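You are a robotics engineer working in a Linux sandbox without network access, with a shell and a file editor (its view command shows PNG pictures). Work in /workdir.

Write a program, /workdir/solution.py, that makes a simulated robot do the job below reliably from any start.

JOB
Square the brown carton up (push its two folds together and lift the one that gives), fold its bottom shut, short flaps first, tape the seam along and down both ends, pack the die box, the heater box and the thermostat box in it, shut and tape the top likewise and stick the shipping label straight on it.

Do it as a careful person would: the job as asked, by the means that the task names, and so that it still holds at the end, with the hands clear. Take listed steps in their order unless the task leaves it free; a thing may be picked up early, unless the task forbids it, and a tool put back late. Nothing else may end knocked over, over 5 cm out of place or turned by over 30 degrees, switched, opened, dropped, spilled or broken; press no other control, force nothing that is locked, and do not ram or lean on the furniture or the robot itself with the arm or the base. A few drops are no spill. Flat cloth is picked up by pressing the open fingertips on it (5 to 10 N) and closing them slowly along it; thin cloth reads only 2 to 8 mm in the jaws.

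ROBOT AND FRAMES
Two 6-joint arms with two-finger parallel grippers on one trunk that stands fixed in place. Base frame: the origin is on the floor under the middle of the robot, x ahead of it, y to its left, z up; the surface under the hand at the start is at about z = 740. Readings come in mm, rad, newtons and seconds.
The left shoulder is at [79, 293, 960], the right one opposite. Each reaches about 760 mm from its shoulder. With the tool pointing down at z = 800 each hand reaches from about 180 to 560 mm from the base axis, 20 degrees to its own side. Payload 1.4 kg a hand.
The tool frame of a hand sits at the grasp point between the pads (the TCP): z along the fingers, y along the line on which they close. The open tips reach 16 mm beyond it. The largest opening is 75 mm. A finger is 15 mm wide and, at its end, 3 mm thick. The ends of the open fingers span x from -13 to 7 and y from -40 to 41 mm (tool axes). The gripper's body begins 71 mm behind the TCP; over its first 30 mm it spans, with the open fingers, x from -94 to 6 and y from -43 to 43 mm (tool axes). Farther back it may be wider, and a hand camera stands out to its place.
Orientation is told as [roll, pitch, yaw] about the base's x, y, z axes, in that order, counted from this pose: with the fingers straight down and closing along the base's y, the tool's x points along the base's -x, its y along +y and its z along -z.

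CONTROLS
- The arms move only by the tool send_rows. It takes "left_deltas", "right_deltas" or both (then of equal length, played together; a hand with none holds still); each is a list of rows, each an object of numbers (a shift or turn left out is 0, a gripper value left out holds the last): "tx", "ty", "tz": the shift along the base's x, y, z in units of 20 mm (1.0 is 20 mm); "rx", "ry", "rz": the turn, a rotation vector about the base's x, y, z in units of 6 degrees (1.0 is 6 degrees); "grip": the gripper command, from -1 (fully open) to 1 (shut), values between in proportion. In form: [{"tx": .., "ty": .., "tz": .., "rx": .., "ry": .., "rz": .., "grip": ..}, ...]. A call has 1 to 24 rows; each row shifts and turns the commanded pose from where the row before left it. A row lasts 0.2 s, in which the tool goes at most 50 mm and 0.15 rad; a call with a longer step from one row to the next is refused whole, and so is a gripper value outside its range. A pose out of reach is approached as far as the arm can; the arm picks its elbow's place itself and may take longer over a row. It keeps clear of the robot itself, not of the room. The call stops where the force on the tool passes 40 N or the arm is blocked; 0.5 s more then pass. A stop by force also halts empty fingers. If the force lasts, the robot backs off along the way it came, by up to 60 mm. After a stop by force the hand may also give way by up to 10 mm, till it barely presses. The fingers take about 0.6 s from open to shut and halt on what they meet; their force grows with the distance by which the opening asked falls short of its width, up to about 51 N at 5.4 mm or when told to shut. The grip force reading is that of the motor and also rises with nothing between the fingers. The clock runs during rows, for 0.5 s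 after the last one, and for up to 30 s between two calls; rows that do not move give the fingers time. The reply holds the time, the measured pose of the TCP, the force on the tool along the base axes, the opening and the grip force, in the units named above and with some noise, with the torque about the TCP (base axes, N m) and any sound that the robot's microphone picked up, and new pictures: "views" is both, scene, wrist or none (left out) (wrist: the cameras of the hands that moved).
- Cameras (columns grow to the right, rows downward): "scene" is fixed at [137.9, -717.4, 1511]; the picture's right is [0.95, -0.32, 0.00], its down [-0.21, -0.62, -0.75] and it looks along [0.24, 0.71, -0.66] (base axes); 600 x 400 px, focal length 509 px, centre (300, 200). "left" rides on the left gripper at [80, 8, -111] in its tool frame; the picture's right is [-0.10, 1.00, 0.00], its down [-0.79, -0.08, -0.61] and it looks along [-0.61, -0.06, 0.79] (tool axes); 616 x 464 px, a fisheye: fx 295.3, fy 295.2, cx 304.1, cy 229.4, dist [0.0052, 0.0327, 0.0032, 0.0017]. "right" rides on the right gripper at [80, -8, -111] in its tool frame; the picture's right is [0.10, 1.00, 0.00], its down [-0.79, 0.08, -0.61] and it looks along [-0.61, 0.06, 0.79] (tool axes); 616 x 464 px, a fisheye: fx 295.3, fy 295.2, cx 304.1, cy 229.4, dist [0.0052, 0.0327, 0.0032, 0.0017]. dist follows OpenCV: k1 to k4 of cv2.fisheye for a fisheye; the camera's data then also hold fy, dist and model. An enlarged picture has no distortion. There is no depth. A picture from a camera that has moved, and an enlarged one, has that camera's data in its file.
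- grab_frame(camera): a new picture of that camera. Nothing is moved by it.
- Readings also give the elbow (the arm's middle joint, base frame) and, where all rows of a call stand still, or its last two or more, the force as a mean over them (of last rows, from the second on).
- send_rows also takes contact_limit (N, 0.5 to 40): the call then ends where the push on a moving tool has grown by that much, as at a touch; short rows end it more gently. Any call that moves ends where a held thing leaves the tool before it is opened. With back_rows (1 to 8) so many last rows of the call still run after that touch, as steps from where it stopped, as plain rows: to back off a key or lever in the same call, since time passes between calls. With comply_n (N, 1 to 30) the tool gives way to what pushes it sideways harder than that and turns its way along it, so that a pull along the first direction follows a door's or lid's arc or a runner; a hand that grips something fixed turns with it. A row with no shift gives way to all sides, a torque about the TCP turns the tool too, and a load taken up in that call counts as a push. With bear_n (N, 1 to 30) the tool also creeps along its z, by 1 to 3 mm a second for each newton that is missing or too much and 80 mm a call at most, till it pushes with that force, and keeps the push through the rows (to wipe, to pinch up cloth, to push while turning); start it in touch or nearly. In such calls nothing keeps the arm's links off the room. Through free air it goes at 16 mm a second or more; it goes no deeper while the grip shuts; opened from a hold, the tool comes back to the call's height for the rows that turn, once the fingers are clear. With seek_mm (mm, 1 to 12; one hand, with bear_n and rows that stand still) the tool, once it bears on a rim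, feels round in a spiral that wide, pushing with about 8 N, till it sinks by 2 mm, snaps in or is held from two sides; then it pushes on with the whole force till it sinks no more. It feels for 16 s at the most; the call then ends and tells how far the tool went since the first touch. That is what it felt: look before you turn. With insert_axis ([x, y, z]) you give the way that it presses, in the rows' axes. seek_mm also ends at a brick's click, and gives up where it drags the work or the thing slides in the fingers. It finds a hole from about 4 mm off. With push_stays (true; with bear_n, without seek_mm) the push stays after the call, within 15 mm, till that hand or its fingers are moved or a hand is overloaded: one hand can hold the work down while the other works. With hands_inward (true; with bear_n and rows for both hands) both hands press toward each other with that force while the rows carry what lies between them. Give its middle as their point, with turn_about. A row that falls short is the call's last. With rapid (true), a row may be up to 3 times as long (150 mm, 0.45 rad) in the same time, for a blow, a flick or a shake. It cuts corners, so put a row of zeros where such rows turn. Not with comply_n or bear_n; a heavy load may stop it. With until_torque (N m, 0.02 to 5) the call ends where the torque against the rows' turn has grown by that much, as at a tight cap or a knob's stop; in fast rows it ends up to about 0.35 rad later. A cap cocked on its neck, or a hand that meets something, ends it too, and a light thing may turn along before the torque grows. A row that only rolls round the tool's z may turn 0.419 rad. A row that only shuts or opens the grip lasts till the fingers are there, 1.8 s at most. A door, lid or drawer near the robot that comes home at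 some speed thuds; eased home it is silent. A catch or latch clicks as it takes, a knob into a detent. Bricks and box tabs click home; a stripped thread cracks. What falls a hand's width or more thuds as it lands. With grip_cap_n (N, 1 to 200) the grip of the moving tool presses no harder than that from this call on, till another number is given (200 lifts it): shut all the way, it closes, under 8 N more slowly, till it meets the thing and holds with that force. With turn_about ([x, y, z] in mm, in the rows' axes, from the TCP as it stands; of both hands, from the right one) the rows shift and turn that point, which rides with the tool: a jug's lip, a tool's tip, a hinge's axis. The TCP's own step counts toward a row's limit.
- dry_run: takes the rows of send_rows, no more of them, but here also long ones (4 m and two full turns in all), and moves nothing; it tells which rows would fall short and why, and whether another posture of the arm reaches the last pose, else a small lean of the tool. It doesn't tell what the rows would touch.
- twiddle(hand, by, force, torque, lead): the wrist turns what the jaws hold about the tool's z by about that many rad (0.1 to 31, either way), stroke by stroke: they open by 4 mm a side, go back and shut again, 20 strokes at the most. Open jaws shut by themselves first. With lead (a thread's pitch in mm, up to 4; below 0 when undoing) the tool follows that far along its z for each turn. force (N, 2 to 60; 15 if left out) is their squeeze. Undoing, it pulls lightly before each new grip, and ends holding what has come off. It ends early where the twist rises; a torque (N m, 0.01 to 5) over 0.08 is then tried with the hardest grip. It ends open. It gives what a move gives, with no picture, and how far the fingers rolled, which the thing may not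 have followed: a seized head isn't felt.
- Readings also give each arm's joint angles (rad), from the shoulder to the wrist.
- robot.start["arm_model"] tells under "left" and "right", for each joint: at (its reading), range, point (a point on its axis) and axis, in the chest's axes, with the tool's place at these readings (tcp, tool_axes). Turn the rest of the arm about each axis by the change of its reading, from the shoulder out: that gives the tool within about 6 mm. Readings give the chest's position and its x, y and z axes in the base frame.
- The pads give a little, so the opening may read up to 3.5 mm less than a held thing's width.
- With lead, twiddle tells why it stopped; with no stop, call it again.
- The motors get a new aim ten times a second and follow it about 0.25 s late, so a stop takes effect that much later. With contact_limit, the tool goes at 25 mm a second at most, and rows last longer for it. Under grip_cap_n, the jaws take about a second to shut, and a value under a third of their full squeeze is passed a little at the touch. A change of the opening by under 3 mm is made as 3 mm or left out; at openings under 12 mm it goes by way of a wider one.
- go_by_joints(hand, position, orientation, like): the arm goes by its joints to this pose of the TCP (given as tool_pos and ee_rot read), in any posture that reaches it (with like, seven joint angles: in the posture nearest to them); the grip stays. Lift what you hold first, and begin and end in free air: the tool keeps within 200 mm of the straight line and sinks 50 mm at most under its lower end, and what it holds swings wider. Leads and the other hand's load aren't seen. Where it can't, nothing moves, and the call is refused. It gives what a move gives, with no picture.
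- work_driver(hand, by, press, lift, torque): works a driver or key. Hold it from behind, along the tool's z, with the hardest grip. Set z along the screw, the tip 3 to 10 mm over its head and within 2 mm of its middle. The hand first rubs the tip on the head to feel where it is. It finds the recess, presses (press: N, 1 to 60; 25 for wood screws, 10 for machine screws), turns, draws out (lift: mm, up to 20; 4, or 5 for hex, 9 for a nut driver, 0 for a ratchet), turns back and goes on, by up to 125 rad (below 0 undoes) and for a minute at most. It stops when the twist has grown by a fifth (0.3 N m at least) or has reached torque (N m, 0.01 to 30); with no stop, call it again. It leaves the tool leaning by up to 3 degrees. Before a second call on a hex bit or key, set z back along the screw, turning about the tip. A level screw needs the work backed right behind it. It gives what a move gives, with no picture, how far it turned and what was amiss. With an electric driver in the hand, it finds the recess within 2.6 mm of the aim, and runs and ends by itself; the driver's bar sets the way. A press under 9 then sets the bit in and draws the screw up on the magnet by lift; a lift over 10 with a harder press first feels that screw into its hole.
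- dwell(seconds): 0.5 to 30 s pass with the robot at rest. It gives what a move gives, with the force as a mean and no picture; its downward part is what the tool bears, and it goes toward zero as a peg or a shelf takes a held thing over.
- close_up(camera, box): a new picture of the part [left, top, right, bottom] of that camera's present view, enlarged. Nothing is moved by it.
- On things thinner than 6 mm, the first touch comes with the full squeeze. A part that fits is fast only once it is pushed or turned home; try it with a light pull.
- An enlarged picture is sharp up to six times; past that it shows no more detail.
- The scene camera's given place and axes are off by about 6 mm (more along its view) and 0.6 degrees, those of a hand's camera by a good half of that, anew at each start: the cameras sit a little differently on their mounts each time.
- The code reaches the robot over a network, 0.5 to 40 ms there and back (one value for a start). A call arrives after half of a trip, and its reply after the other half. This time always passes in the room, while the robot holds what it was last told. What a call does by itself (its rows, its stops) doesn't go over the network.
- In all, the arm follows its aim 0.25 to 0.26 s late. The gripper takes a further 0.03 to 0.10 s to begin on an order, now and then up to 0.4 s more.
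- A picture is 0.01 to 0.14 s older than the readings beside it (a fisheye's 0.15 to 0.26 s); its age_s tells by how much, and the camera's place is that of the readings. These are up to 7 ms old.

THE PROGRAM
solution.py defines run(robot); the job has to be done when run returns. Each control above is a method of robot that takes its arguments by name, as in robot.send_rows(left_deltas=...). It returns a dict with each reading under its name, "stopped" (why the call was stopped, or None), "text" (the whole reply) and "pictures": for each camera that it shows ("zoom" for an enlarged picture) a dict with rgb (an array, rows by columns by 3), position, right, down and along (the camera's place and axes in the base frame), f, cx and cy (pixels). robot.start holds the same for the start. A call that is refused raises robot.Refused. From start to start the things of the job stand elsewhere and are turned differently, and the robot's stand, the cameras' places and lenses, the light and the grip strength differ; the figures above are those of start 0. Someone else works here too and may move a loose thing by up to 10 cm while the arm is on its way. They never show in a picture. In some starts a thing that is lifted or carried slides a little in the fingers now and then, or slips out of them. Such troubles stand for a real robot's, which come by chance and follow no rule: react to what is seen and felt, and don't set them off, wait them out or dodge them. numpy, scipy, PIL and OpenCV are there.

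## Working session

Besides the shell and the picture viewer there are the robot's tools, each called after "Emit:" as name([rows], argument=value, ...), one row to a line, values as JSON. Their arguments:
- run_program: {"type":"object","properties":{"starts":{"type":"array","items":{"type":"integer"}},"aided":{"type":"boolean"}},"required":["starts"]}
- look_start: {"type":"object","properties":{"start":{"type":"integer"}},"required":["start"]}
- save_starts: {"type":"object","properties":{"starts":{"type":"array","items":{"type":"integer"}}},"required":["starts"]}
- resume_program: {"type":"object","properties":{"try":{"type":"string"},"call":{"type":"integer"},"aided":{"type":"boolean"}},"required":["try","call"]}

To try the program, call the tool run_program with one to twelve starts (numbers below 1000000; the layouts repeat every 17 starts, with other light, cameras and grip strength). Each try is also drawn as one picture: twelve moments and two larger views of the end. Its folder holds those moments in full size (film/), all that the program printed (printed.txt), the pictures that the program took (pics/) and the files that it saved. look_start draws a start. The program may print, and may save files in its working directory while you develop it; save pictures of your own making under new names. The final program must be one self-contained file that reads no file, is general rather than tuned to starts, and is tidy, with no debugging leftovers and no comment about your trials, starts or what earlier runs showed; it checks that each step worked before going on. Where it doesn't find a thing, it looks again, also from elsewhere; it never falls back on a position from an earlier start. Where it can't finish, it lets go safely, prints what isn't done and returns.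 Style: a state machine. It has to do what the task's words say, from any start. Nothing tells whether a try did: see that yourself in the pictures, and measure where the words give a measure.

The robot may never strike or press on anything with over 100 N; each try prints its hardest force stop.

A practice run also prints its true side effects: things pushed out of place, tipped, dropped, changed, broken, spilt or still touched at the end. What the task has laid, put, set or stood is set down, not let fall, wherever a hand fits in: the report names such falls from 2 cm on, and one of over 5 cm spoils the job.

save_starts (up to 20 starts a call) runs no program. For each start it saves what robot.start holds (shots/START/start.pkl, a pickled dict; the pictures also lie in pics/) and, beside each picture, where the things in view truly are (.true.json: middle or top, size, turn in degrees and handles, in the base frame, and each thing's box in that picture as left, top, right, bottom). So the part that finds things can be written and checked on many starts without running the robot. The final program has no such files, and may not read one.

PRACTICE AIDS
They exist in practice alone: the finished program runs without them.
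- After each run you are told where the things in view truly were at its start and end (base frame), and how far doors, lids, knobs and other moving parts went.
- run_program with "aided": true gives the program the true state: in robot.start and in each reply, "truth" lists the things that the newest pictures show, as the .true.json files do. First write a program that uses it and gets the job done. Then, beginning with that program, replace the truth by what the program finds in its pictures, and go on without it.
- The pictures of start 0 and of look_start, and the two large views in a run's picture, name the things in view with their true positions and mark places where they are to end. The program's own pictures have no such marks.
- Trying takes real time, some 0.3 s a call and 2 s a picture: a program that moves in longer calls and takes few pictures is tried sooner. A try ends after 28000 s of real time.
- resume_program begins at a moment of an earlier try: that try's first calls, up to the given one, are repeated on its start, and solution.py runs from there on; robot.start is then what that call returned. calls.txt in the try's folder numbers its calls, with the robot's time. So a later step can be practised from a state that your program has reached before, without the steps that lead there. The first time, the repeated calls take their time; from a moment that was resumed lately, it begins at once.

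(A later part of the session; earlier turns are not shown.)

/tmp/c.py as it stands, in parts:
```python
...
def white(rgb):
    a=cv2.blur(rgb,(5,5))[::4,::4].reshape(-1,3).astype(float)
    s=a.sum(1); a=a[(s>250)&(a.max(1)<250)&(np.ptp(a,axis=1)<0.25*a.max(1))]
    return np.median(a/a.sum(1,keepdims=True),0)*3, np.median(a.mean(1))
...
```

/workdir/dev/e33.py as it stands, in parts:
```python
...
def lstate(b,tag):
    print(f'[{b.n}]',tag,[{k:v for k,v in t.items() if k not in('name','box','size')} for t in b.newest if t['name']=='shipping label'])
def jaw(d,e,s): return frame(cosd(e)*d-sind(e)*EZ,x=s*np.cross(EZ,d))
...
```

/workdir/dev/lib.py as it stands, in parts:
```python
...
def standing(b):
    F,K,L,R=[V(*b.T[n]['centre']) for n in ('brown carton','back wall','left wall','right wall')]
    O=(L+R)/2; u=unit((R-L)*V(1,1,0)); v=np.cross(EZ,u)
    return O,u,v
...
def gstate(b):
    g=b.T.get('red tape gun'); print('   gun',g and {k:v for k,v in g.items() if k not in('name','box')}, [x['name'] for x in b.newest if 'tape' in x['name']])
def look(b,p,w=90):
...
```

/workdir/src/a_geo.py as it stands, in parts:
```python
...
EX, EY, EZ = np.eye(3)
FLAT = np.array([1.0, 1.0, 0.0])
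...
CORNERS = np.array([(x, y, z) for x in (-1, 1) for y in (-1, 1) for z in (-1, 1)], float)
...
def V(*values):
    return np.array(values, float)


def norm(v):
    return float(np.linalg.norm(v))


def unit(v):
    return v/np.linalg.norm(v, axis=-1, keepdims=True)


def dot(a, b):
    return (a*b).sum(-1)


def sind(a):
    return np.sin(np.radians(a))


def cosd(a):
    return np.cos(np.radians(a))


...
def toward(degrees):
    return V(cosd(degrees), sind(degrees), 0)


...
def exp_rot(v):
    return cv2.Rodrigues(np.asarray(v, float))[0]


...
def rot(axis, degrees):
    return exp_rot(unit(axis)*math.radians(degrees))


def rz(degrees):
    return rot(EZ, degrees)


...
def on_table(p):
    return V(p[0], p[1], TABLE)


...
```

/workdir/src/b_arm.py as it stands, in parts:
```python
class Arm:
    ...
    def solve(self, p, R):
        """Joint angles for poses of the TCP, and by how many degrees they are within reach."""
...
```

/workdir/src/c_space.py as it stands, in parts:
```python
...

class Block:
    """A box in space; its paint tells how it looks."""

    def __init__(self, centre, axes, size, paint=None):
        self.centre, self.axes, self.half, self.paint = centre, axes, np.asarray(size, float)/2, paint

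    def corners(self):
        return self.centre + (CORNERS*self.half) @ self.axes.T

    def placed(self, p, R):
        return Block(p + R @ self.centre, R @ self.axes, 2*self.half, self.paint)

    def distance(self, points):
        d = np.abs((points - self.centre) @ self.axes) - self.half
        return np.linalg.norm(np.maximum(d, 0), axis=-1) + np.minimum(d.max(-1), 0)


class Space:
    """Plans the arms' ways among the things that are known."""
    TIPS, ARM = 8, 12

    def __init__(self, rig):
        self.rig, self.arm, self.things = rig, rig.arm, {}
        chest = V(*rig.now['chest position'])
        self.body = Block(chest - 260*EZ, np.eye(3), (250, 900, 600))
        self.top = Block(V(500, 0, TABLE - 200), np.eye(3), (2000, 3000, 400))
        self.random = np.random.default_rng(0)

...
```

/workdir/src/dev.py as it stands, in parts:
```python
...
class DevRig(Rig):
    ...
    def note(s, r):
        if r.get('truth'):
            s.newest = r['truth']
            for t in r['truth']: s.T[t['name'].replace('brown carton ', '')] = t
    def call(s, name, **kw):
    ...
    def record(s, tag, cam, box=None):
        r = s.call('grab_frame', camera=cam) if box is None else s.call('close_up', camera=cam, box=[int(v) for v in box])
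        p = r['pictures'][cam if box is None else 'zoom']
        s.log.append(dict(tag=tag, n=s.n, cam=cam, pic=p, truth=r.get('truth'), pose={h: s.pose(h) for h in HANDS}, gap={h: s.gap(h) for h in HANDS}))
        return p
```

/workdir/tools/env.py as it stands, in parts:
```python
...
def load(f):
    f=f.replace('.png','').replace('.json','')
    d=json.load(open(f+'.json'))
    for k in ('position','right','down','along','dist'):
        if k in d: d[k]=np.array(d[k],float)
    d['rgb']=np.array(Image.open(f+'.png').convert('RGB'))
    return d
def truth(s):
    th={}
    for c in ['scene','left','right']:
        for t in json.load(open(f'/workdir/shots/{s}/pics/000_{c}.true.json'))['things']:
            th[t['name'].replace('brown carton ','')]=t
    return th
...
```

View /tmp/m.png

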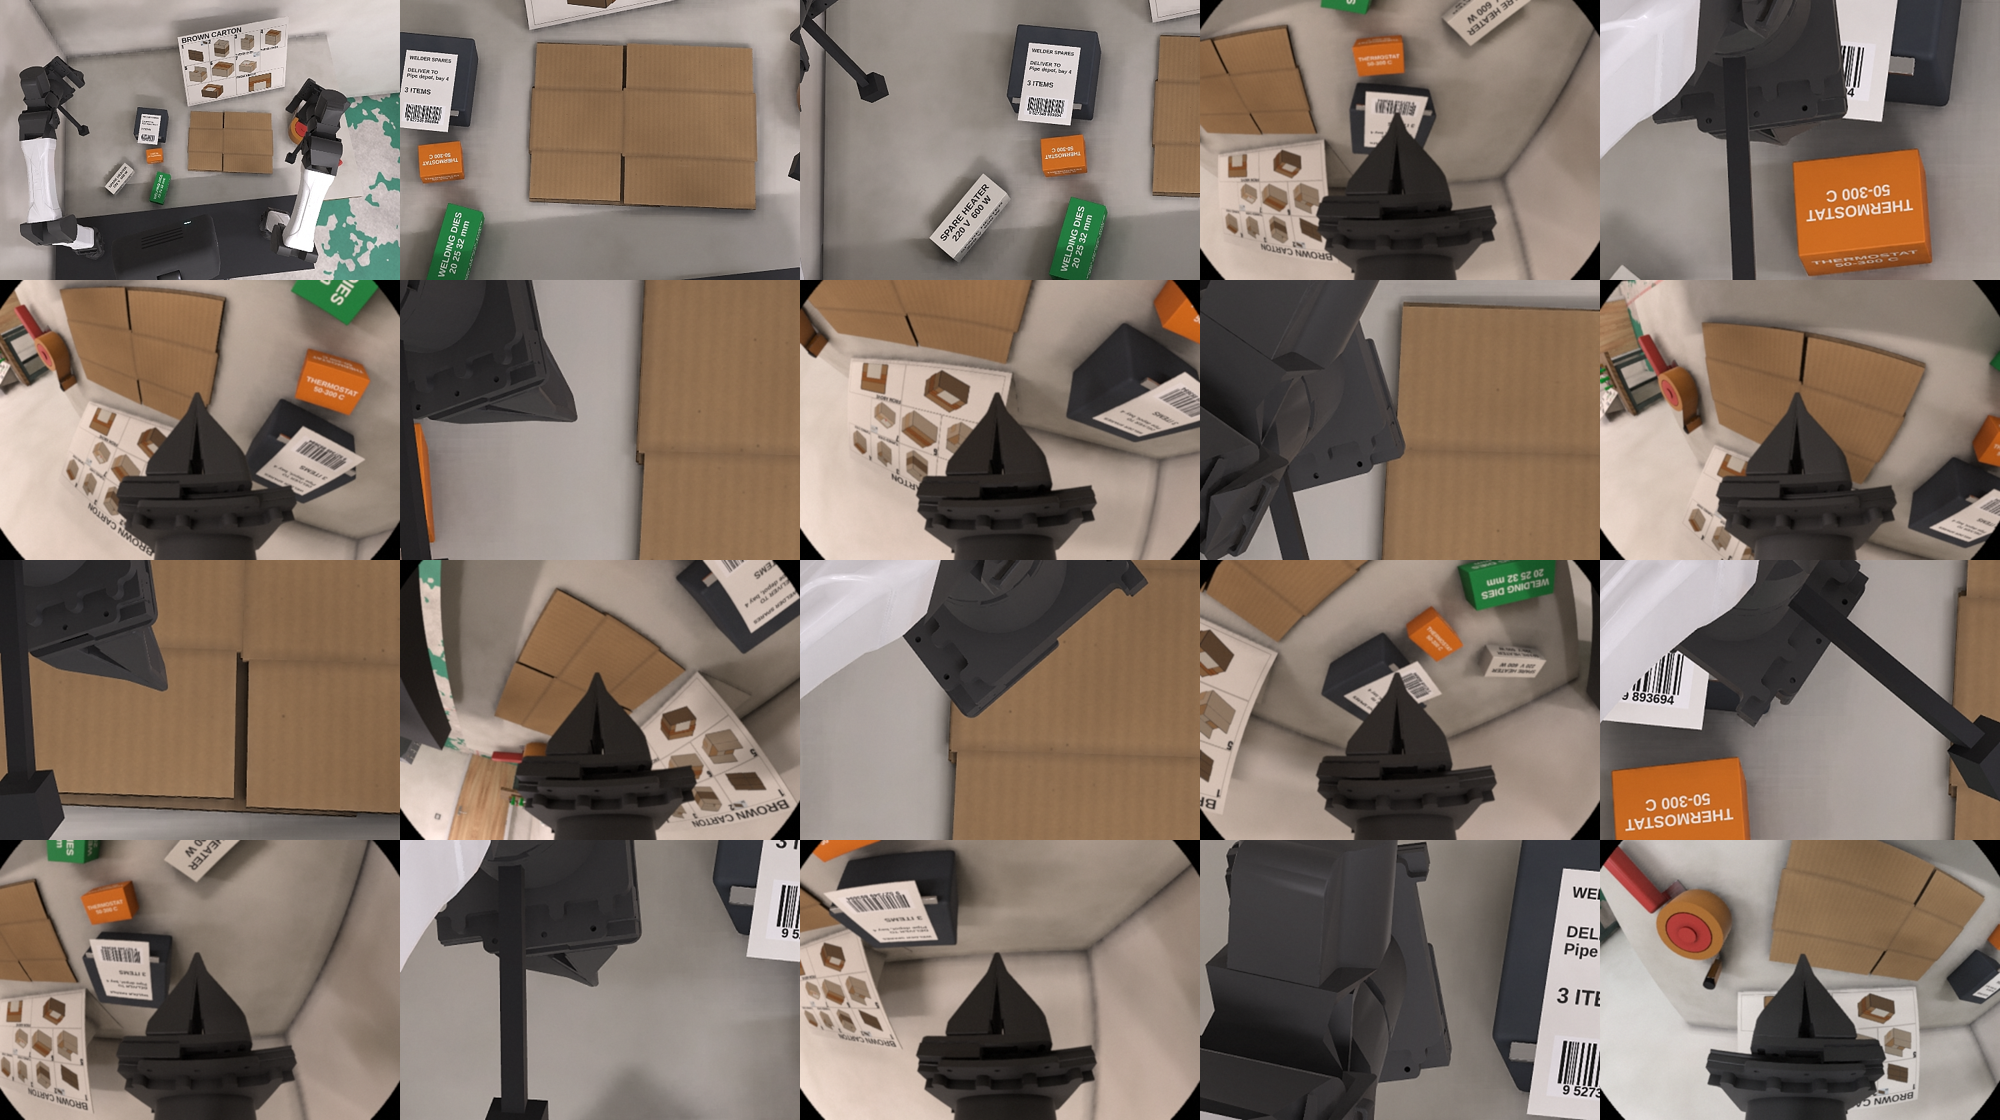

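```bash
cd /workdir; python3 - <<'E'
s=open('src/c_space.py').read()
a=s.index('class Block:'); b=s.index('class Space:')
s=s[:a]+s[b:]
open('src/d_space.py','w').write(s)
E
rm src/c_space.py
cat > src/c_things.py <<'E'
# ---------------------------------------------------------------- the things

class Block:
    """A box, or a cylinder about its third axis; its paint tells how it looks."""
    RING = np.array([(cosd(a), sind(a), z) for a in range(0, 360, 18) for z in (-1, 1)])

    def __init__(self, centre, size, paint=None, axes=np.eye(3), round_=False):
        self.centre, self.half, self.paint, self.axes, self.round = V(*centre), V(*size)/2, paint, axes, round_

    def corners(self):
        return self.centre + ((self.RING if self.round else CORNERS)*self.half) @ self.axes.T

    def placed(self, p, R):
        return Block(p + R @ self.centre, 2*self.half, self.paint, R @ self.axes, self.round)

    def distance(self, points):
        d = np.abs((points - self.centre) @ self.axes)
        if self.round:
            d[..., 0], d[..., 1] = np.hypot(d[..., 0], d[..., 1]), 0
        d = d - self.half
        return np.linalg.norm(np.maximum(d, 0), axis=-1) + np.minimum(d.max(-1), 0)


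class Thing:
    """Something that rests on the table. Its state x is its place, its heading and what else may vary."""

    def __init__(self, parts, x=(0, 0, 0), period=360):
        self.parts, self.x, self.period = parts, V(*x), period

    @property
    def place(self):
        return on_table(self.x)

    @property
    def axes(self):
        return rz(self.x[2])

    def blocks(self, x=None):
        x = self.x if x is None else x
        return [part.placed(on_table(x), rz(x[2])) for part in self.parts]

    def corners(self, x=None):
        return np.vstack([block.corners() for block in self.blocks(x)])


class Carton(Thing):
    """The carton, lying or standing. x also holds the angle between its walls and those of the upper four flaps."""
    LONG, SHORT, WALL, FLAP, CARD = 200.0, 140.0, 101.0, 70.0, 4.0

    def __init__(self):
        super().__init__([], (0, 0, 0, 2, 0, 0, 0, 0))
        self.lying, self.lower = True, 0.0

    def middle(self, x=None):
        """The middle of the walls."""
        x = self.x if x is None else x
        if self.lying:
            return on_table(x) + (self.CARD + self.SHORT/2*abs(sind(x[3])))*EZ
        return on_table(x) + (52 if self.lower else 121)*EZ

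    def blocks(self, x=None):
        x = self.x if x is None else x
        slant, parts = toward(x[3]), []
        for k, (along, width, across, depth, crease) in enumerate(
                [(slant, self.SHORT, EX, self.LONG, 47)]*2 + [(EX, self.LONG, slant, self.SHORT, 51)]*2):
            side = (-1, 1)[k % 2]
            out = np.cross(along, EZ)*side*(1 if k < 2 else -1)
            middle = side*depth/2*across + self.CARD/2*out
            parts.append(Block(middle, (width + 4, self.CARD, self.WALL), 'card', np.column_stack([along, out, EZ])))
            for end, angle in ((1, x[4 + k]), (-1, self.lower)):
                flap = cosd(angle)*end*EZ - sind(angle)*out
                parts.append(Block(middle + crease*end*EZ + self.FLAP/2*flap, (width - 5, self.CARD, self.FLAP), 'card',
                                   np.column_stack([along, np.cross(flap, along), flap])))
        R = rz(x[2]) @ rot(EX, 90) if self.lying else rz(x[2])
        return [part.placed(self.middle(x), R) for part in parts]


BOXES = {'heater box': ((115, 46, 36), 'plain'), 'die box': ((110, 52, 40), 'green'), 'thermostat box': ((62, 46, 38), 'orange')}
GUN = [Block((-90.5, -19, 29), (125, 20, 32), 'red'), Block((36, 9.5, 29), (106, 106, 48), 'orange', round_=True),
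       Block((36, 9.5, 54), (72, 72, 1), 'red', round_=True), Block((141, -50, 29), (25, 25, 52), 'dark', round_=True),
       Block((100, -35, 29), (80, 30, 48), None, rz(-20))]
FEEDER = [Block((0, 26, 37), (120, 118, 74), 'dark'), Block((0, 0, 75), (76, 114, 0.2), 'white')]
SHEET = rot(EX, 54)
LEAFLET = [Block((0, 0, 133), (420, 328, 1), None, SHEET)]


E
cat > src/e_see.py <<'E'
# ---------------------------------------------------------------- seeing

def ramp(value, low, high):
    return np.clip((value - low)/(high - low), 0, 1)


def disc(radius):
    return cv2.getStructuringElement(cv2.MORPH_ELLIPSE, (2*max(1, round(radius)) + 1,)*2)


def sample(image, uv):
    uv = (uv - 0.5).astype(np.float32)
    return cv2.remap(image, uv[..., 0], uv[..., 1], cv2.INTER_LINEAR, borderMode=cv2.BORDER_CONSTANT)


def fill(image, uv, value):
    cv2.fillConvexPoly(image, cv2.convexHull(np.round(np.clip(uv - 0.5, -3e3, 3e3)*8).astype(np.int32)), value, shift=3)


def white_of(picture):
    """The colour of the pale room in a wide picture."""
    rgb = cv2.blur(picture['rgb'], (5, 5))[::4, ::4].reshape(-1, 3).astype(float)
    rgb = rgb[(rgb.sum(1) > 250) & (rgb.max(1) < 250) & (np.ptp(rgb, axis=1) < 0.25*rgb.max(1))]
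    return np.median(rgb/rgb.mean(1, keepdims=True), 0)*np.median(rgb.mean(1))


class View:
    """A picture without distortion. Its camera truly sits off its given place by error: a shift, and a turn about pivot."""
    CHROMA = {'card': (0.19, 0.21, 0.3, 0.7), 'orange': (0.41, 0.35, 0.58, 0.8), 'red': (0.62, 0.02, 0.3, 0.7),
              'green': (-0.72, 0.47, 0.25, 0.65)}

    def __init__(self, picture, white, pivot, error, doubt):
        self.eye, self.pivot, self.error, self.doubt = V(*picture['position']), pivot, np.array(error), doubt
        self.axes = np.array([picture['right'], picture['down'], picture['along']], float)
        self.f, self.centre = picture['f'], V(picture['cx'], picture['cy'])
        rgb = picture['rgb']
        if picture.get('model') == 'fisheye':
            lens = np.array([[picture['f'], 0, picture['cx'] - 0.5], [0, picture['fy'], picture['cy'] - 0.5], [0, 0, 1]])
            self.f, self.centre = 260.0, V(400, 260)
            plain = np.array([[self.f, 0, 399.5], [0, self.f, 259.5], [0, 0, 1]])
            maps = cv2.fisheye.initUndistortRectifyMap(lens, V(*picture['dist']), np.eye(3), plain, (800, 520), cv2.CV_32FC1)
            rgb = cv2.remap(rgb, *maps, cv2.INTER_LINEAR)
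        self.rgb = cv2.GaussianBlur(rgb.astype(np.float32), (0, 0), 0.8)/white.astype(np.float32)
        self.grey, self.maps = self.rgb.mean(2), {}
        top = self.rgb.max(2) + 0.03
        self.chroma = np.dstack([self.rgb[..., 0] - self.rgb[..., 1], self.rgb[..., 1] - self.rgb[..., 2]])/top[..., None]
        robot = (self.grey < 0.5) & (np.abs(cv2.blur(self.chroma, (5, 5))).sum(2) < 0.25)
        self.shown = 1 - cv2.dilate(cv2.morphologyEx(robot.astype(np.float32), cv2.MORPH_OPEN, disc(4)), disc(2))
        self.whole = np.ones_like(self.grey)

    def paint(self, name):
        """How much each pixel looks like this paint, from 0 to 1."""
        if name not in self.maps:
            if name in self.CHROMA:
                a, b, low, high = self.CHROMA[name]
                share, off = self.chroma @ V(a, b)/(a*a + b*b), np.abs(self.chroma @ V(-b, a))/(a*a + b*b)
                image = ramp(share, low, high)*ramp(off/np.maximum(share, 0.5), 0.45, 0.25)
            elif name == 'dark':
                image = ramp(self.grey, 0.62, 0.42)*ramp(np.abs(self.chroma).sum(2), 0.4, 0.3)
            elif name == 'white':
                image = ramp(self.grey, 0.6, 0.95)
            else:
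                image = np.log(self.grey + 0.05)/0.12
            self.maps[name] = image.astype(np.float32)
        return self.maps[name]

    def visible(self, name):
        return self.whole if name in ('dark', 'white') else self.shown*self.whole

    def position(self):
        return self.pivot + self.error[:3] + exp_rot(self.error[3:]) @ (self.eye - self.pivot)

    def local(self, points, error=None):
        error = self.error if error is None else error
        return ((points - self.pivot - error[:3]) @ exp_rot(error[3:]) + self.pivot - self.eye) @ self.axes.T

    def project(self, points, error=None):
        d = self.local(points, error)
        return self.centre + self.f*d[..., :2]/np.maximum(d[..., 2:], 5.0)

    def hide(self, centres, radii):
        """Leaves out what lies behind these balls."""
        for (u, v), d, radius in zip(self.project(centres), self.local(centres), radii):
            if d[2] > 1.3*radius and max(abs(u), abs(v)) < 3000:
                cv2.circle(self.whole, (round(u), round(v)), round(self.f*radius*norm(d)/d[2]**2), 0, -1)

    def outline(self, blocks):
        """Points on the edges that should show: corners between which each lies, the share of the way, its paint."""
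        corners = [block.corners() for block in blocks]
        first = np.cumsum([0] + [len(c) for c in corners])
        uv, depth = self.project(np.vstack(corners)), self.local(np.vstack(corners))[:, 2]
        names = [block.paint for block in blocks]
        codes = np.zeros(self.grey.shape, np.float32)
        for k in np.argsort([-norm(block.corners()[np.argmax(block.corners()[:, 2])]*EZ + block.centre*FLAT - self.eye)
                             for block in blocks]):
            if names[k]:
                fill(codes, uv[first[k]:first[k + 1]], names.index(names[k]) + 1)
        found = []
        for k, name in enumerate(names):
            if not name or depth[first[k]:first[k + 1]].min() < 15:
                continue
            hull = first[k] + cv2.convexHull(uv[first[k]:first[k + 1]].astype(np.float32), returnPoints=False)[:, 0]
            edges = [(a, b, 1) for a, b in zip(hull, np.roll(hull, -1))]
            if name == 'plain':
                edges += [(first[k] + a, first[k] + b, 0) for a, b in ((1, 3), (3, 7), (7, 5), (5, 1))]
            for a, b, rim in edges:
                length = norm(uv[b] - uv[a])
                n = min(60, round(length/7))
                found += [(a, b, (i + 0.5)/n, names.index(name), rim) for i in range(n)]
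        if not found:
            return None
        a, b, share, paint, rim = map(np.array, zip(*found))
        way = unit(uv[b] - uv[a])
        at, normal = uv[a] + share[:, None]*(uv[b] - uv[a]), way[:, ::-1]*V(1, -1)
        inner, outer = sample(codes, at[:, None] + V(-1.5, 3)[:, None]*normal[:, None]).T
        keep = (np.abs(inner - paint - 1) < 0.3) & (np.abs(outer - paint - 1) > 0.7) | (rim == 0)
        return a[keep], b[keep], share[keep], normal[keep], np.array(names, object)[paint[keep]]

    def edges(self, at, normal, paints, reach):
        """How far along its normal each edge is seen, how clearly, and whether its place is in sight."""
        steps = np.arange(-reach - 3, reach + 4)
        grid = at[:, None] + steps[:, None]*normal[:, None]
        step, sight = np.zeros((2, len(at), 2*reach + 1))
        for name in set(paints):
            rows = paints == name
            profile, shown = sample(self.paint(name), grid[rows]), sample(self.visible(name), grid[rows])
            windows = np.lib.stride_tricks.sliding_window_view
            change = windows(profile, 7, 1) @ V(0.25, 0.35, 0.4, 0, -0.4, -0.35, -0.25)
            sight[rows] = windows(shown, 7, 1).min(2)
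            step[rows] = (np.tanh(np.abs(change)) if name == 'plain' else change)*(sight[rows] > 0.9)
        best = np.argmax(step*(1 - 0.5*(steps[3:-3]/reach)**2), 1).clip(1, 2*reach - 1)
        before, peak, after = (step[np.arange(len(at)), best + k] for k in (-1, 0, 1))
        offset = best - reach + np.clip(0.5*(after - before)/np.maximum(2*peak - before - after, 1e-3), -1, 1)
        return offset, ramp(peak, 0.25, 0.55), sight[:, reach] > 0.9


def fit(views, shape, x, doubt, reach=(25, 15, 8, 5, 3, 3)):
    """Adjusts the state x of a shape, and the views' errors, till its edges lie on those seen (within reach, mm).

    Returns the state, the share of the edges in sight that match, and the share that is in sight."""
    free = np.flatnonzero(doubt)
    spread = np.concatenate([np.asarray(doubt, float)[free]] + [view.doubt for view in views]) + 1e-9
    x0, errors0, change = np.array(x, float), [view.error for view in views], np.zeros(len(spread))

    def corners(state):
        return np.vstack([block.corners() for block in shape(state)])
    for mm in reach:
        x = x0.copy()
        x[free] += change[:len(free)]*spread[:len(free)]
        points, blocks = corners(x), shape(x)
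        varied = [corners(x + 0.2*np.eye(len(x))[j]) for j in free]
        H, g, tally = np.eye(len(spread)), -change, np.full(3, 1e-6)
        for k, view in enumerate(views):
            own = len(free) + 6*k + np.arange(6)
            view.error = errors0[k] + change[own]*spread[own]
            outline = view.outline(blocks)
            if outline is None or not len(outline[0]):
                continue
            a, b, share, normal, paints = outline

            def places(points, error=None):
                uv = view.project(points, error)
                return uv[a] + share[:, None]*(uv[b] - uv[a])
            at, scale = places(points), np.median(view.local(points[a])[:, 2])/view.f
            offset, clear, sight = view.edges(at, normal, paints, int(np.clip(mm/scale, 3, 45)))
            J = np.zeros((len(at), len(spread)))
            for j, other in enumerate(varied):
                J[:, j] = dot(places(other) - at, normal)/0.2
            for j, small in enumerate((0.2, 0.2, 0.2, 1e-3, 1e-3, 1e-3)):
                J[:, own[j]] = dot(places(points, view.error + small*np.eye(6)[j]) - at, normal)/small
            J, offset = J*spread*scale, offset*scale
            base = clear*min(1.0, 7*scale/25)/(0.5 + 0.5*scale)**2
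            trial = np.zeros(len(spread))
            for tolerance in (0.6*mm, 0.3*mm + 0.3, 0.15*mm + 0.6):
                weight = base/(1 + ((offset - J @ trial)/tolerance)**2)
                trial = np.linalg.solve(np.eye(len(spread)) + J.T*weight @ J, J.T @ (weight*offset) - change)
            H, g = H + J.T*weight @ J, g + J.T @ (weight*offset)
            tally += ((clear > 0.3) & (np.abs(offset) < 1.5 + scale)).sum(), sight.sum(), len(sight)
        change = change + np.linalg.solve(H, g)
    x = x0.copy()
    x[free] += change[:len(free)]*spread[:len(free)]
    return x, tally[0]/tally[1], tally[1]/tally[2]


E
cat > tools/ev.py <<'E'
import pickle,sys,glob,json,time
for f in sorted(glob.glob('/workdir/src/[a-e]_*.py')): exec(open(f).read())
from PIL import Image, ImageDraw
np.set_printoptions(precision=1,suppress=True,linewidth=200)
SCD=V(6,6,8,.01,.01,.01); HD=V(6,6,6,.07,.07,.07)
def things_of(T):
    th={}
    if 'back wall' in T:
        c=Carton(); yaw=T['inside']['yaw'] if 'inside' in T else T['brown carton']['yaw']; c.x[:2]=V(*T['back wall']['centre'])[:2]-70*toward(yaw)[:2]; c.x[2]=yaw; th['carton']=c
    for n,(size,paint) in BOXES.items():
        if n in T: th[n]=Thing([Block((0,0,size[2]/2),size,paint)],T[n]['centre'][:2]+[T[n]['yaw']],180)
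    for n,k,parts in (('gun','red tape gun',GUN),('feeder','shipping label',FEEDER),('leaflet','leaflet',LEAFLET)):
        if k in T: th[n]=Thing(parts,T[k]['centre'][:2]+[T[k]['yaw']])
    return th
def draw(view,blocks,scale=1,allp=False):
    im=Image.fromarray(np.clip(view.rgb*150*(0.6+0.4*(view.shown*view.whole)[...,None]),0,255).astype(np.uint8)); im=im.resize((int(im.width*scale),int(im.height*scale)),Image.LANCZOS); d=ImageDraw.Draw(im)
    o=view.outline(blocks)
    if o is not None:
        a,b,s,n,p=o; uv=view.project(np.vstack([k.corners() for k in blocks])); at=(uv[a]+s[:,None]*(uv[b]-uv[a]))*scale
        for x,y in at: d.ellipse([x-1.3,y-1.3,x+.3,y+.3],fill=(0,255,255))
    for k in blocks:
        if not k.paint:
            uv=view.project(k.corners())*scale; h=cv2.convexHull(uv.astype(np.float32))[:,0]; d.polygon([tuple(p) for p in h],outline=(255,0,255))
    return im
def mont(ims,cols,w,out='/tmp/m.png'):
    ims=[i.resize((w,int(i.height*w/i.width)),Image.LANCZOS) for i in ims]; h=max(i.height for i in ims)
    W=Image.new('RGB',(cols*w,h*((len(ims)+cols-1)//cols)))
    for k,i in enumerate(ims): W.paste(i,((k%cols)*w,(k//cols)*h))
    W.save(out)
def start(s): return pickle.load(open(f'/workdir/shots/{s%17}/start.pkl','rb'))
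def truth(s):
    th={}
    for c in ['scene','left','right']:
        for t in json.load(open(f'/workdir/shots/{s}/pics/000_{c}.true.json'))['things']: th[t['name'].replace('brown carton ','')]=t
    return th
def viewof(e,st):
    w=white_of(st['pictures'][e['cam']])
    return View(e['pic'],w,V(*e['pic']['position']),np.zeros(6),SCD) if e['cam']=='scene' else View(e['pic'],w,e['pose'][e['cam']][0],np.zeros(6),HD)
E
cat > /tmp/t.py <<'E'
exec(open('/workdir/tools/ev.py').read())
ims=[]
for s in (9,2):
    D=pickle.load(open(f'/workdir/runs/059_start{s}/log.pkl','rb')); th=things_of(D['T']); st=start(s)
    blocks=[b for t in th.values() for b in t.blocks()]
    for e in D['log']:
        if (e['tag'],e['cam']) in (('park','scene'),('right6','right'),('left6','left')):
            v=viewof(e,st); t=time.time(); r=fit([v],lambda x:blocks,V(0),V(0)); print(s,e['tag'],r[1:],v.error[:3],np.degrees(v.error[3:]),time.time()-t)
            ims.append(draw(v,blocks,1.5))
mont(ims,3,660)
E
python3 /tmp/t.py
```

```text
9 park (np.float64(0.9094650209487036), np.float64(0.8556338033252331)) [ 0.6 -0.5 11.6] [-0.1  0.5 -0.1] 0.08273959159851074
9 left6 (np.float64(0.7933130705370424), np.float64(0.7777777783031258)) [1.2 2.4 2.3] [-0.2  2.5  2.2] 0.12567877769470215
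9 right6 (np.float64(0.8934911245754701), np.float64(0.7191489367677683)) [ 6.5  1.5 -3.3] [ 2.2  5.4 -2.1] 0.12282633781433105
2 park (np.float64(0.7087378654915637), np.float64(0.9809523810430839)) [-3.8 -0.8 -2.4] [-0.2  0.4 -0.2] 0.07257676124572754
2 left6 (np.float64(0.9212598427263521), np.float64(0.8447893573286267)) [-7.1  4.2  5.8] [ 2.8  1.2 -2.7] 0.10958051681518555
2 right6 (np.float64(0.8059701499777233), np.float64(0.666666667495854)) [ 0.  -1.8 -0.7] [-0.8 -2.1 -1.5] 0.11670255661010742
```

View /tmp/m.png

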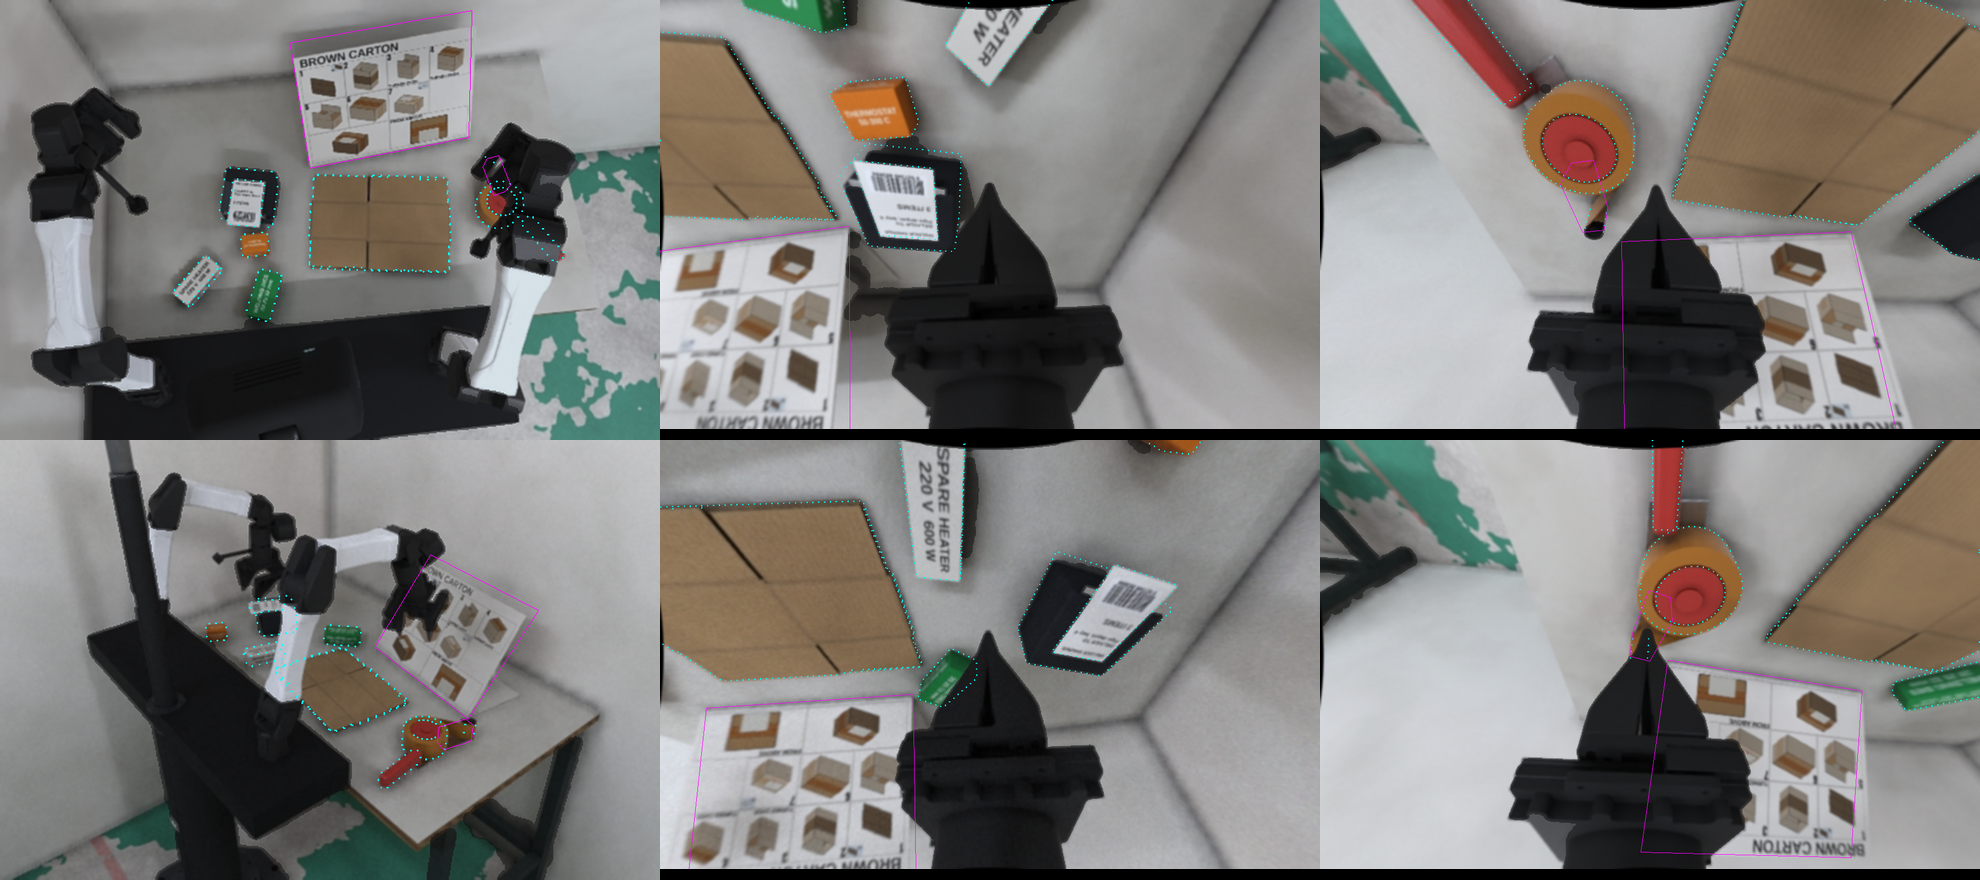

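```bash
cd /workdir; ls; ls src dev tools 2>/dev/null; wc -l src/*.py; cat mk.sh
```

```text
__pycache__
dev
mk.sh
pics
runs
shots
solution.py
src
start0
tools
dev:
base.py
cam.py
dbg.py
e1.py
e10.py
e11.py
e12.py
e12_stood.py
e13.py
e14.py
e15.py
e16.py
e17.py
e18.py
e19.py
e2.py
e20.py
e21.py
e22.py
e23.py
e24.py
e25.py
e26.py
e27.py
e28.py
e29.py
e3.py
e30.py
e31.py
e32.py
e33.py
e4.py
e5.py
e6.py
e7.py
e8.py
e9.py
kin.py
kin_old.py
lib.py
t1.py

src:
a_geo.py
b_arm.py
c_things.py
d_space.py
dev.py
e_see.py
survey.py

tools:
aik.py
crop.py
env.py
ev.py
fake.py
mont.py
   85 src/a_geo.py
  257 src/b_arm.py
   86 src/c_things.py
  121 src/d_space.py
   31 src/dev.py
  184 src/e_see.py
   31 src/survey.py
  795 total
#!/bin/bash
cd /workdir
: > solution.py
for f in "$@"; do cat src/$f*.py >> solution.py; done
if [ -n "$CK" ]; then f=$(ls $CK); echo "RESUME = '$(base64 -w0 $f)'" >> solution.py; echo $f; fi
python3 -m py_compile solution.py
```

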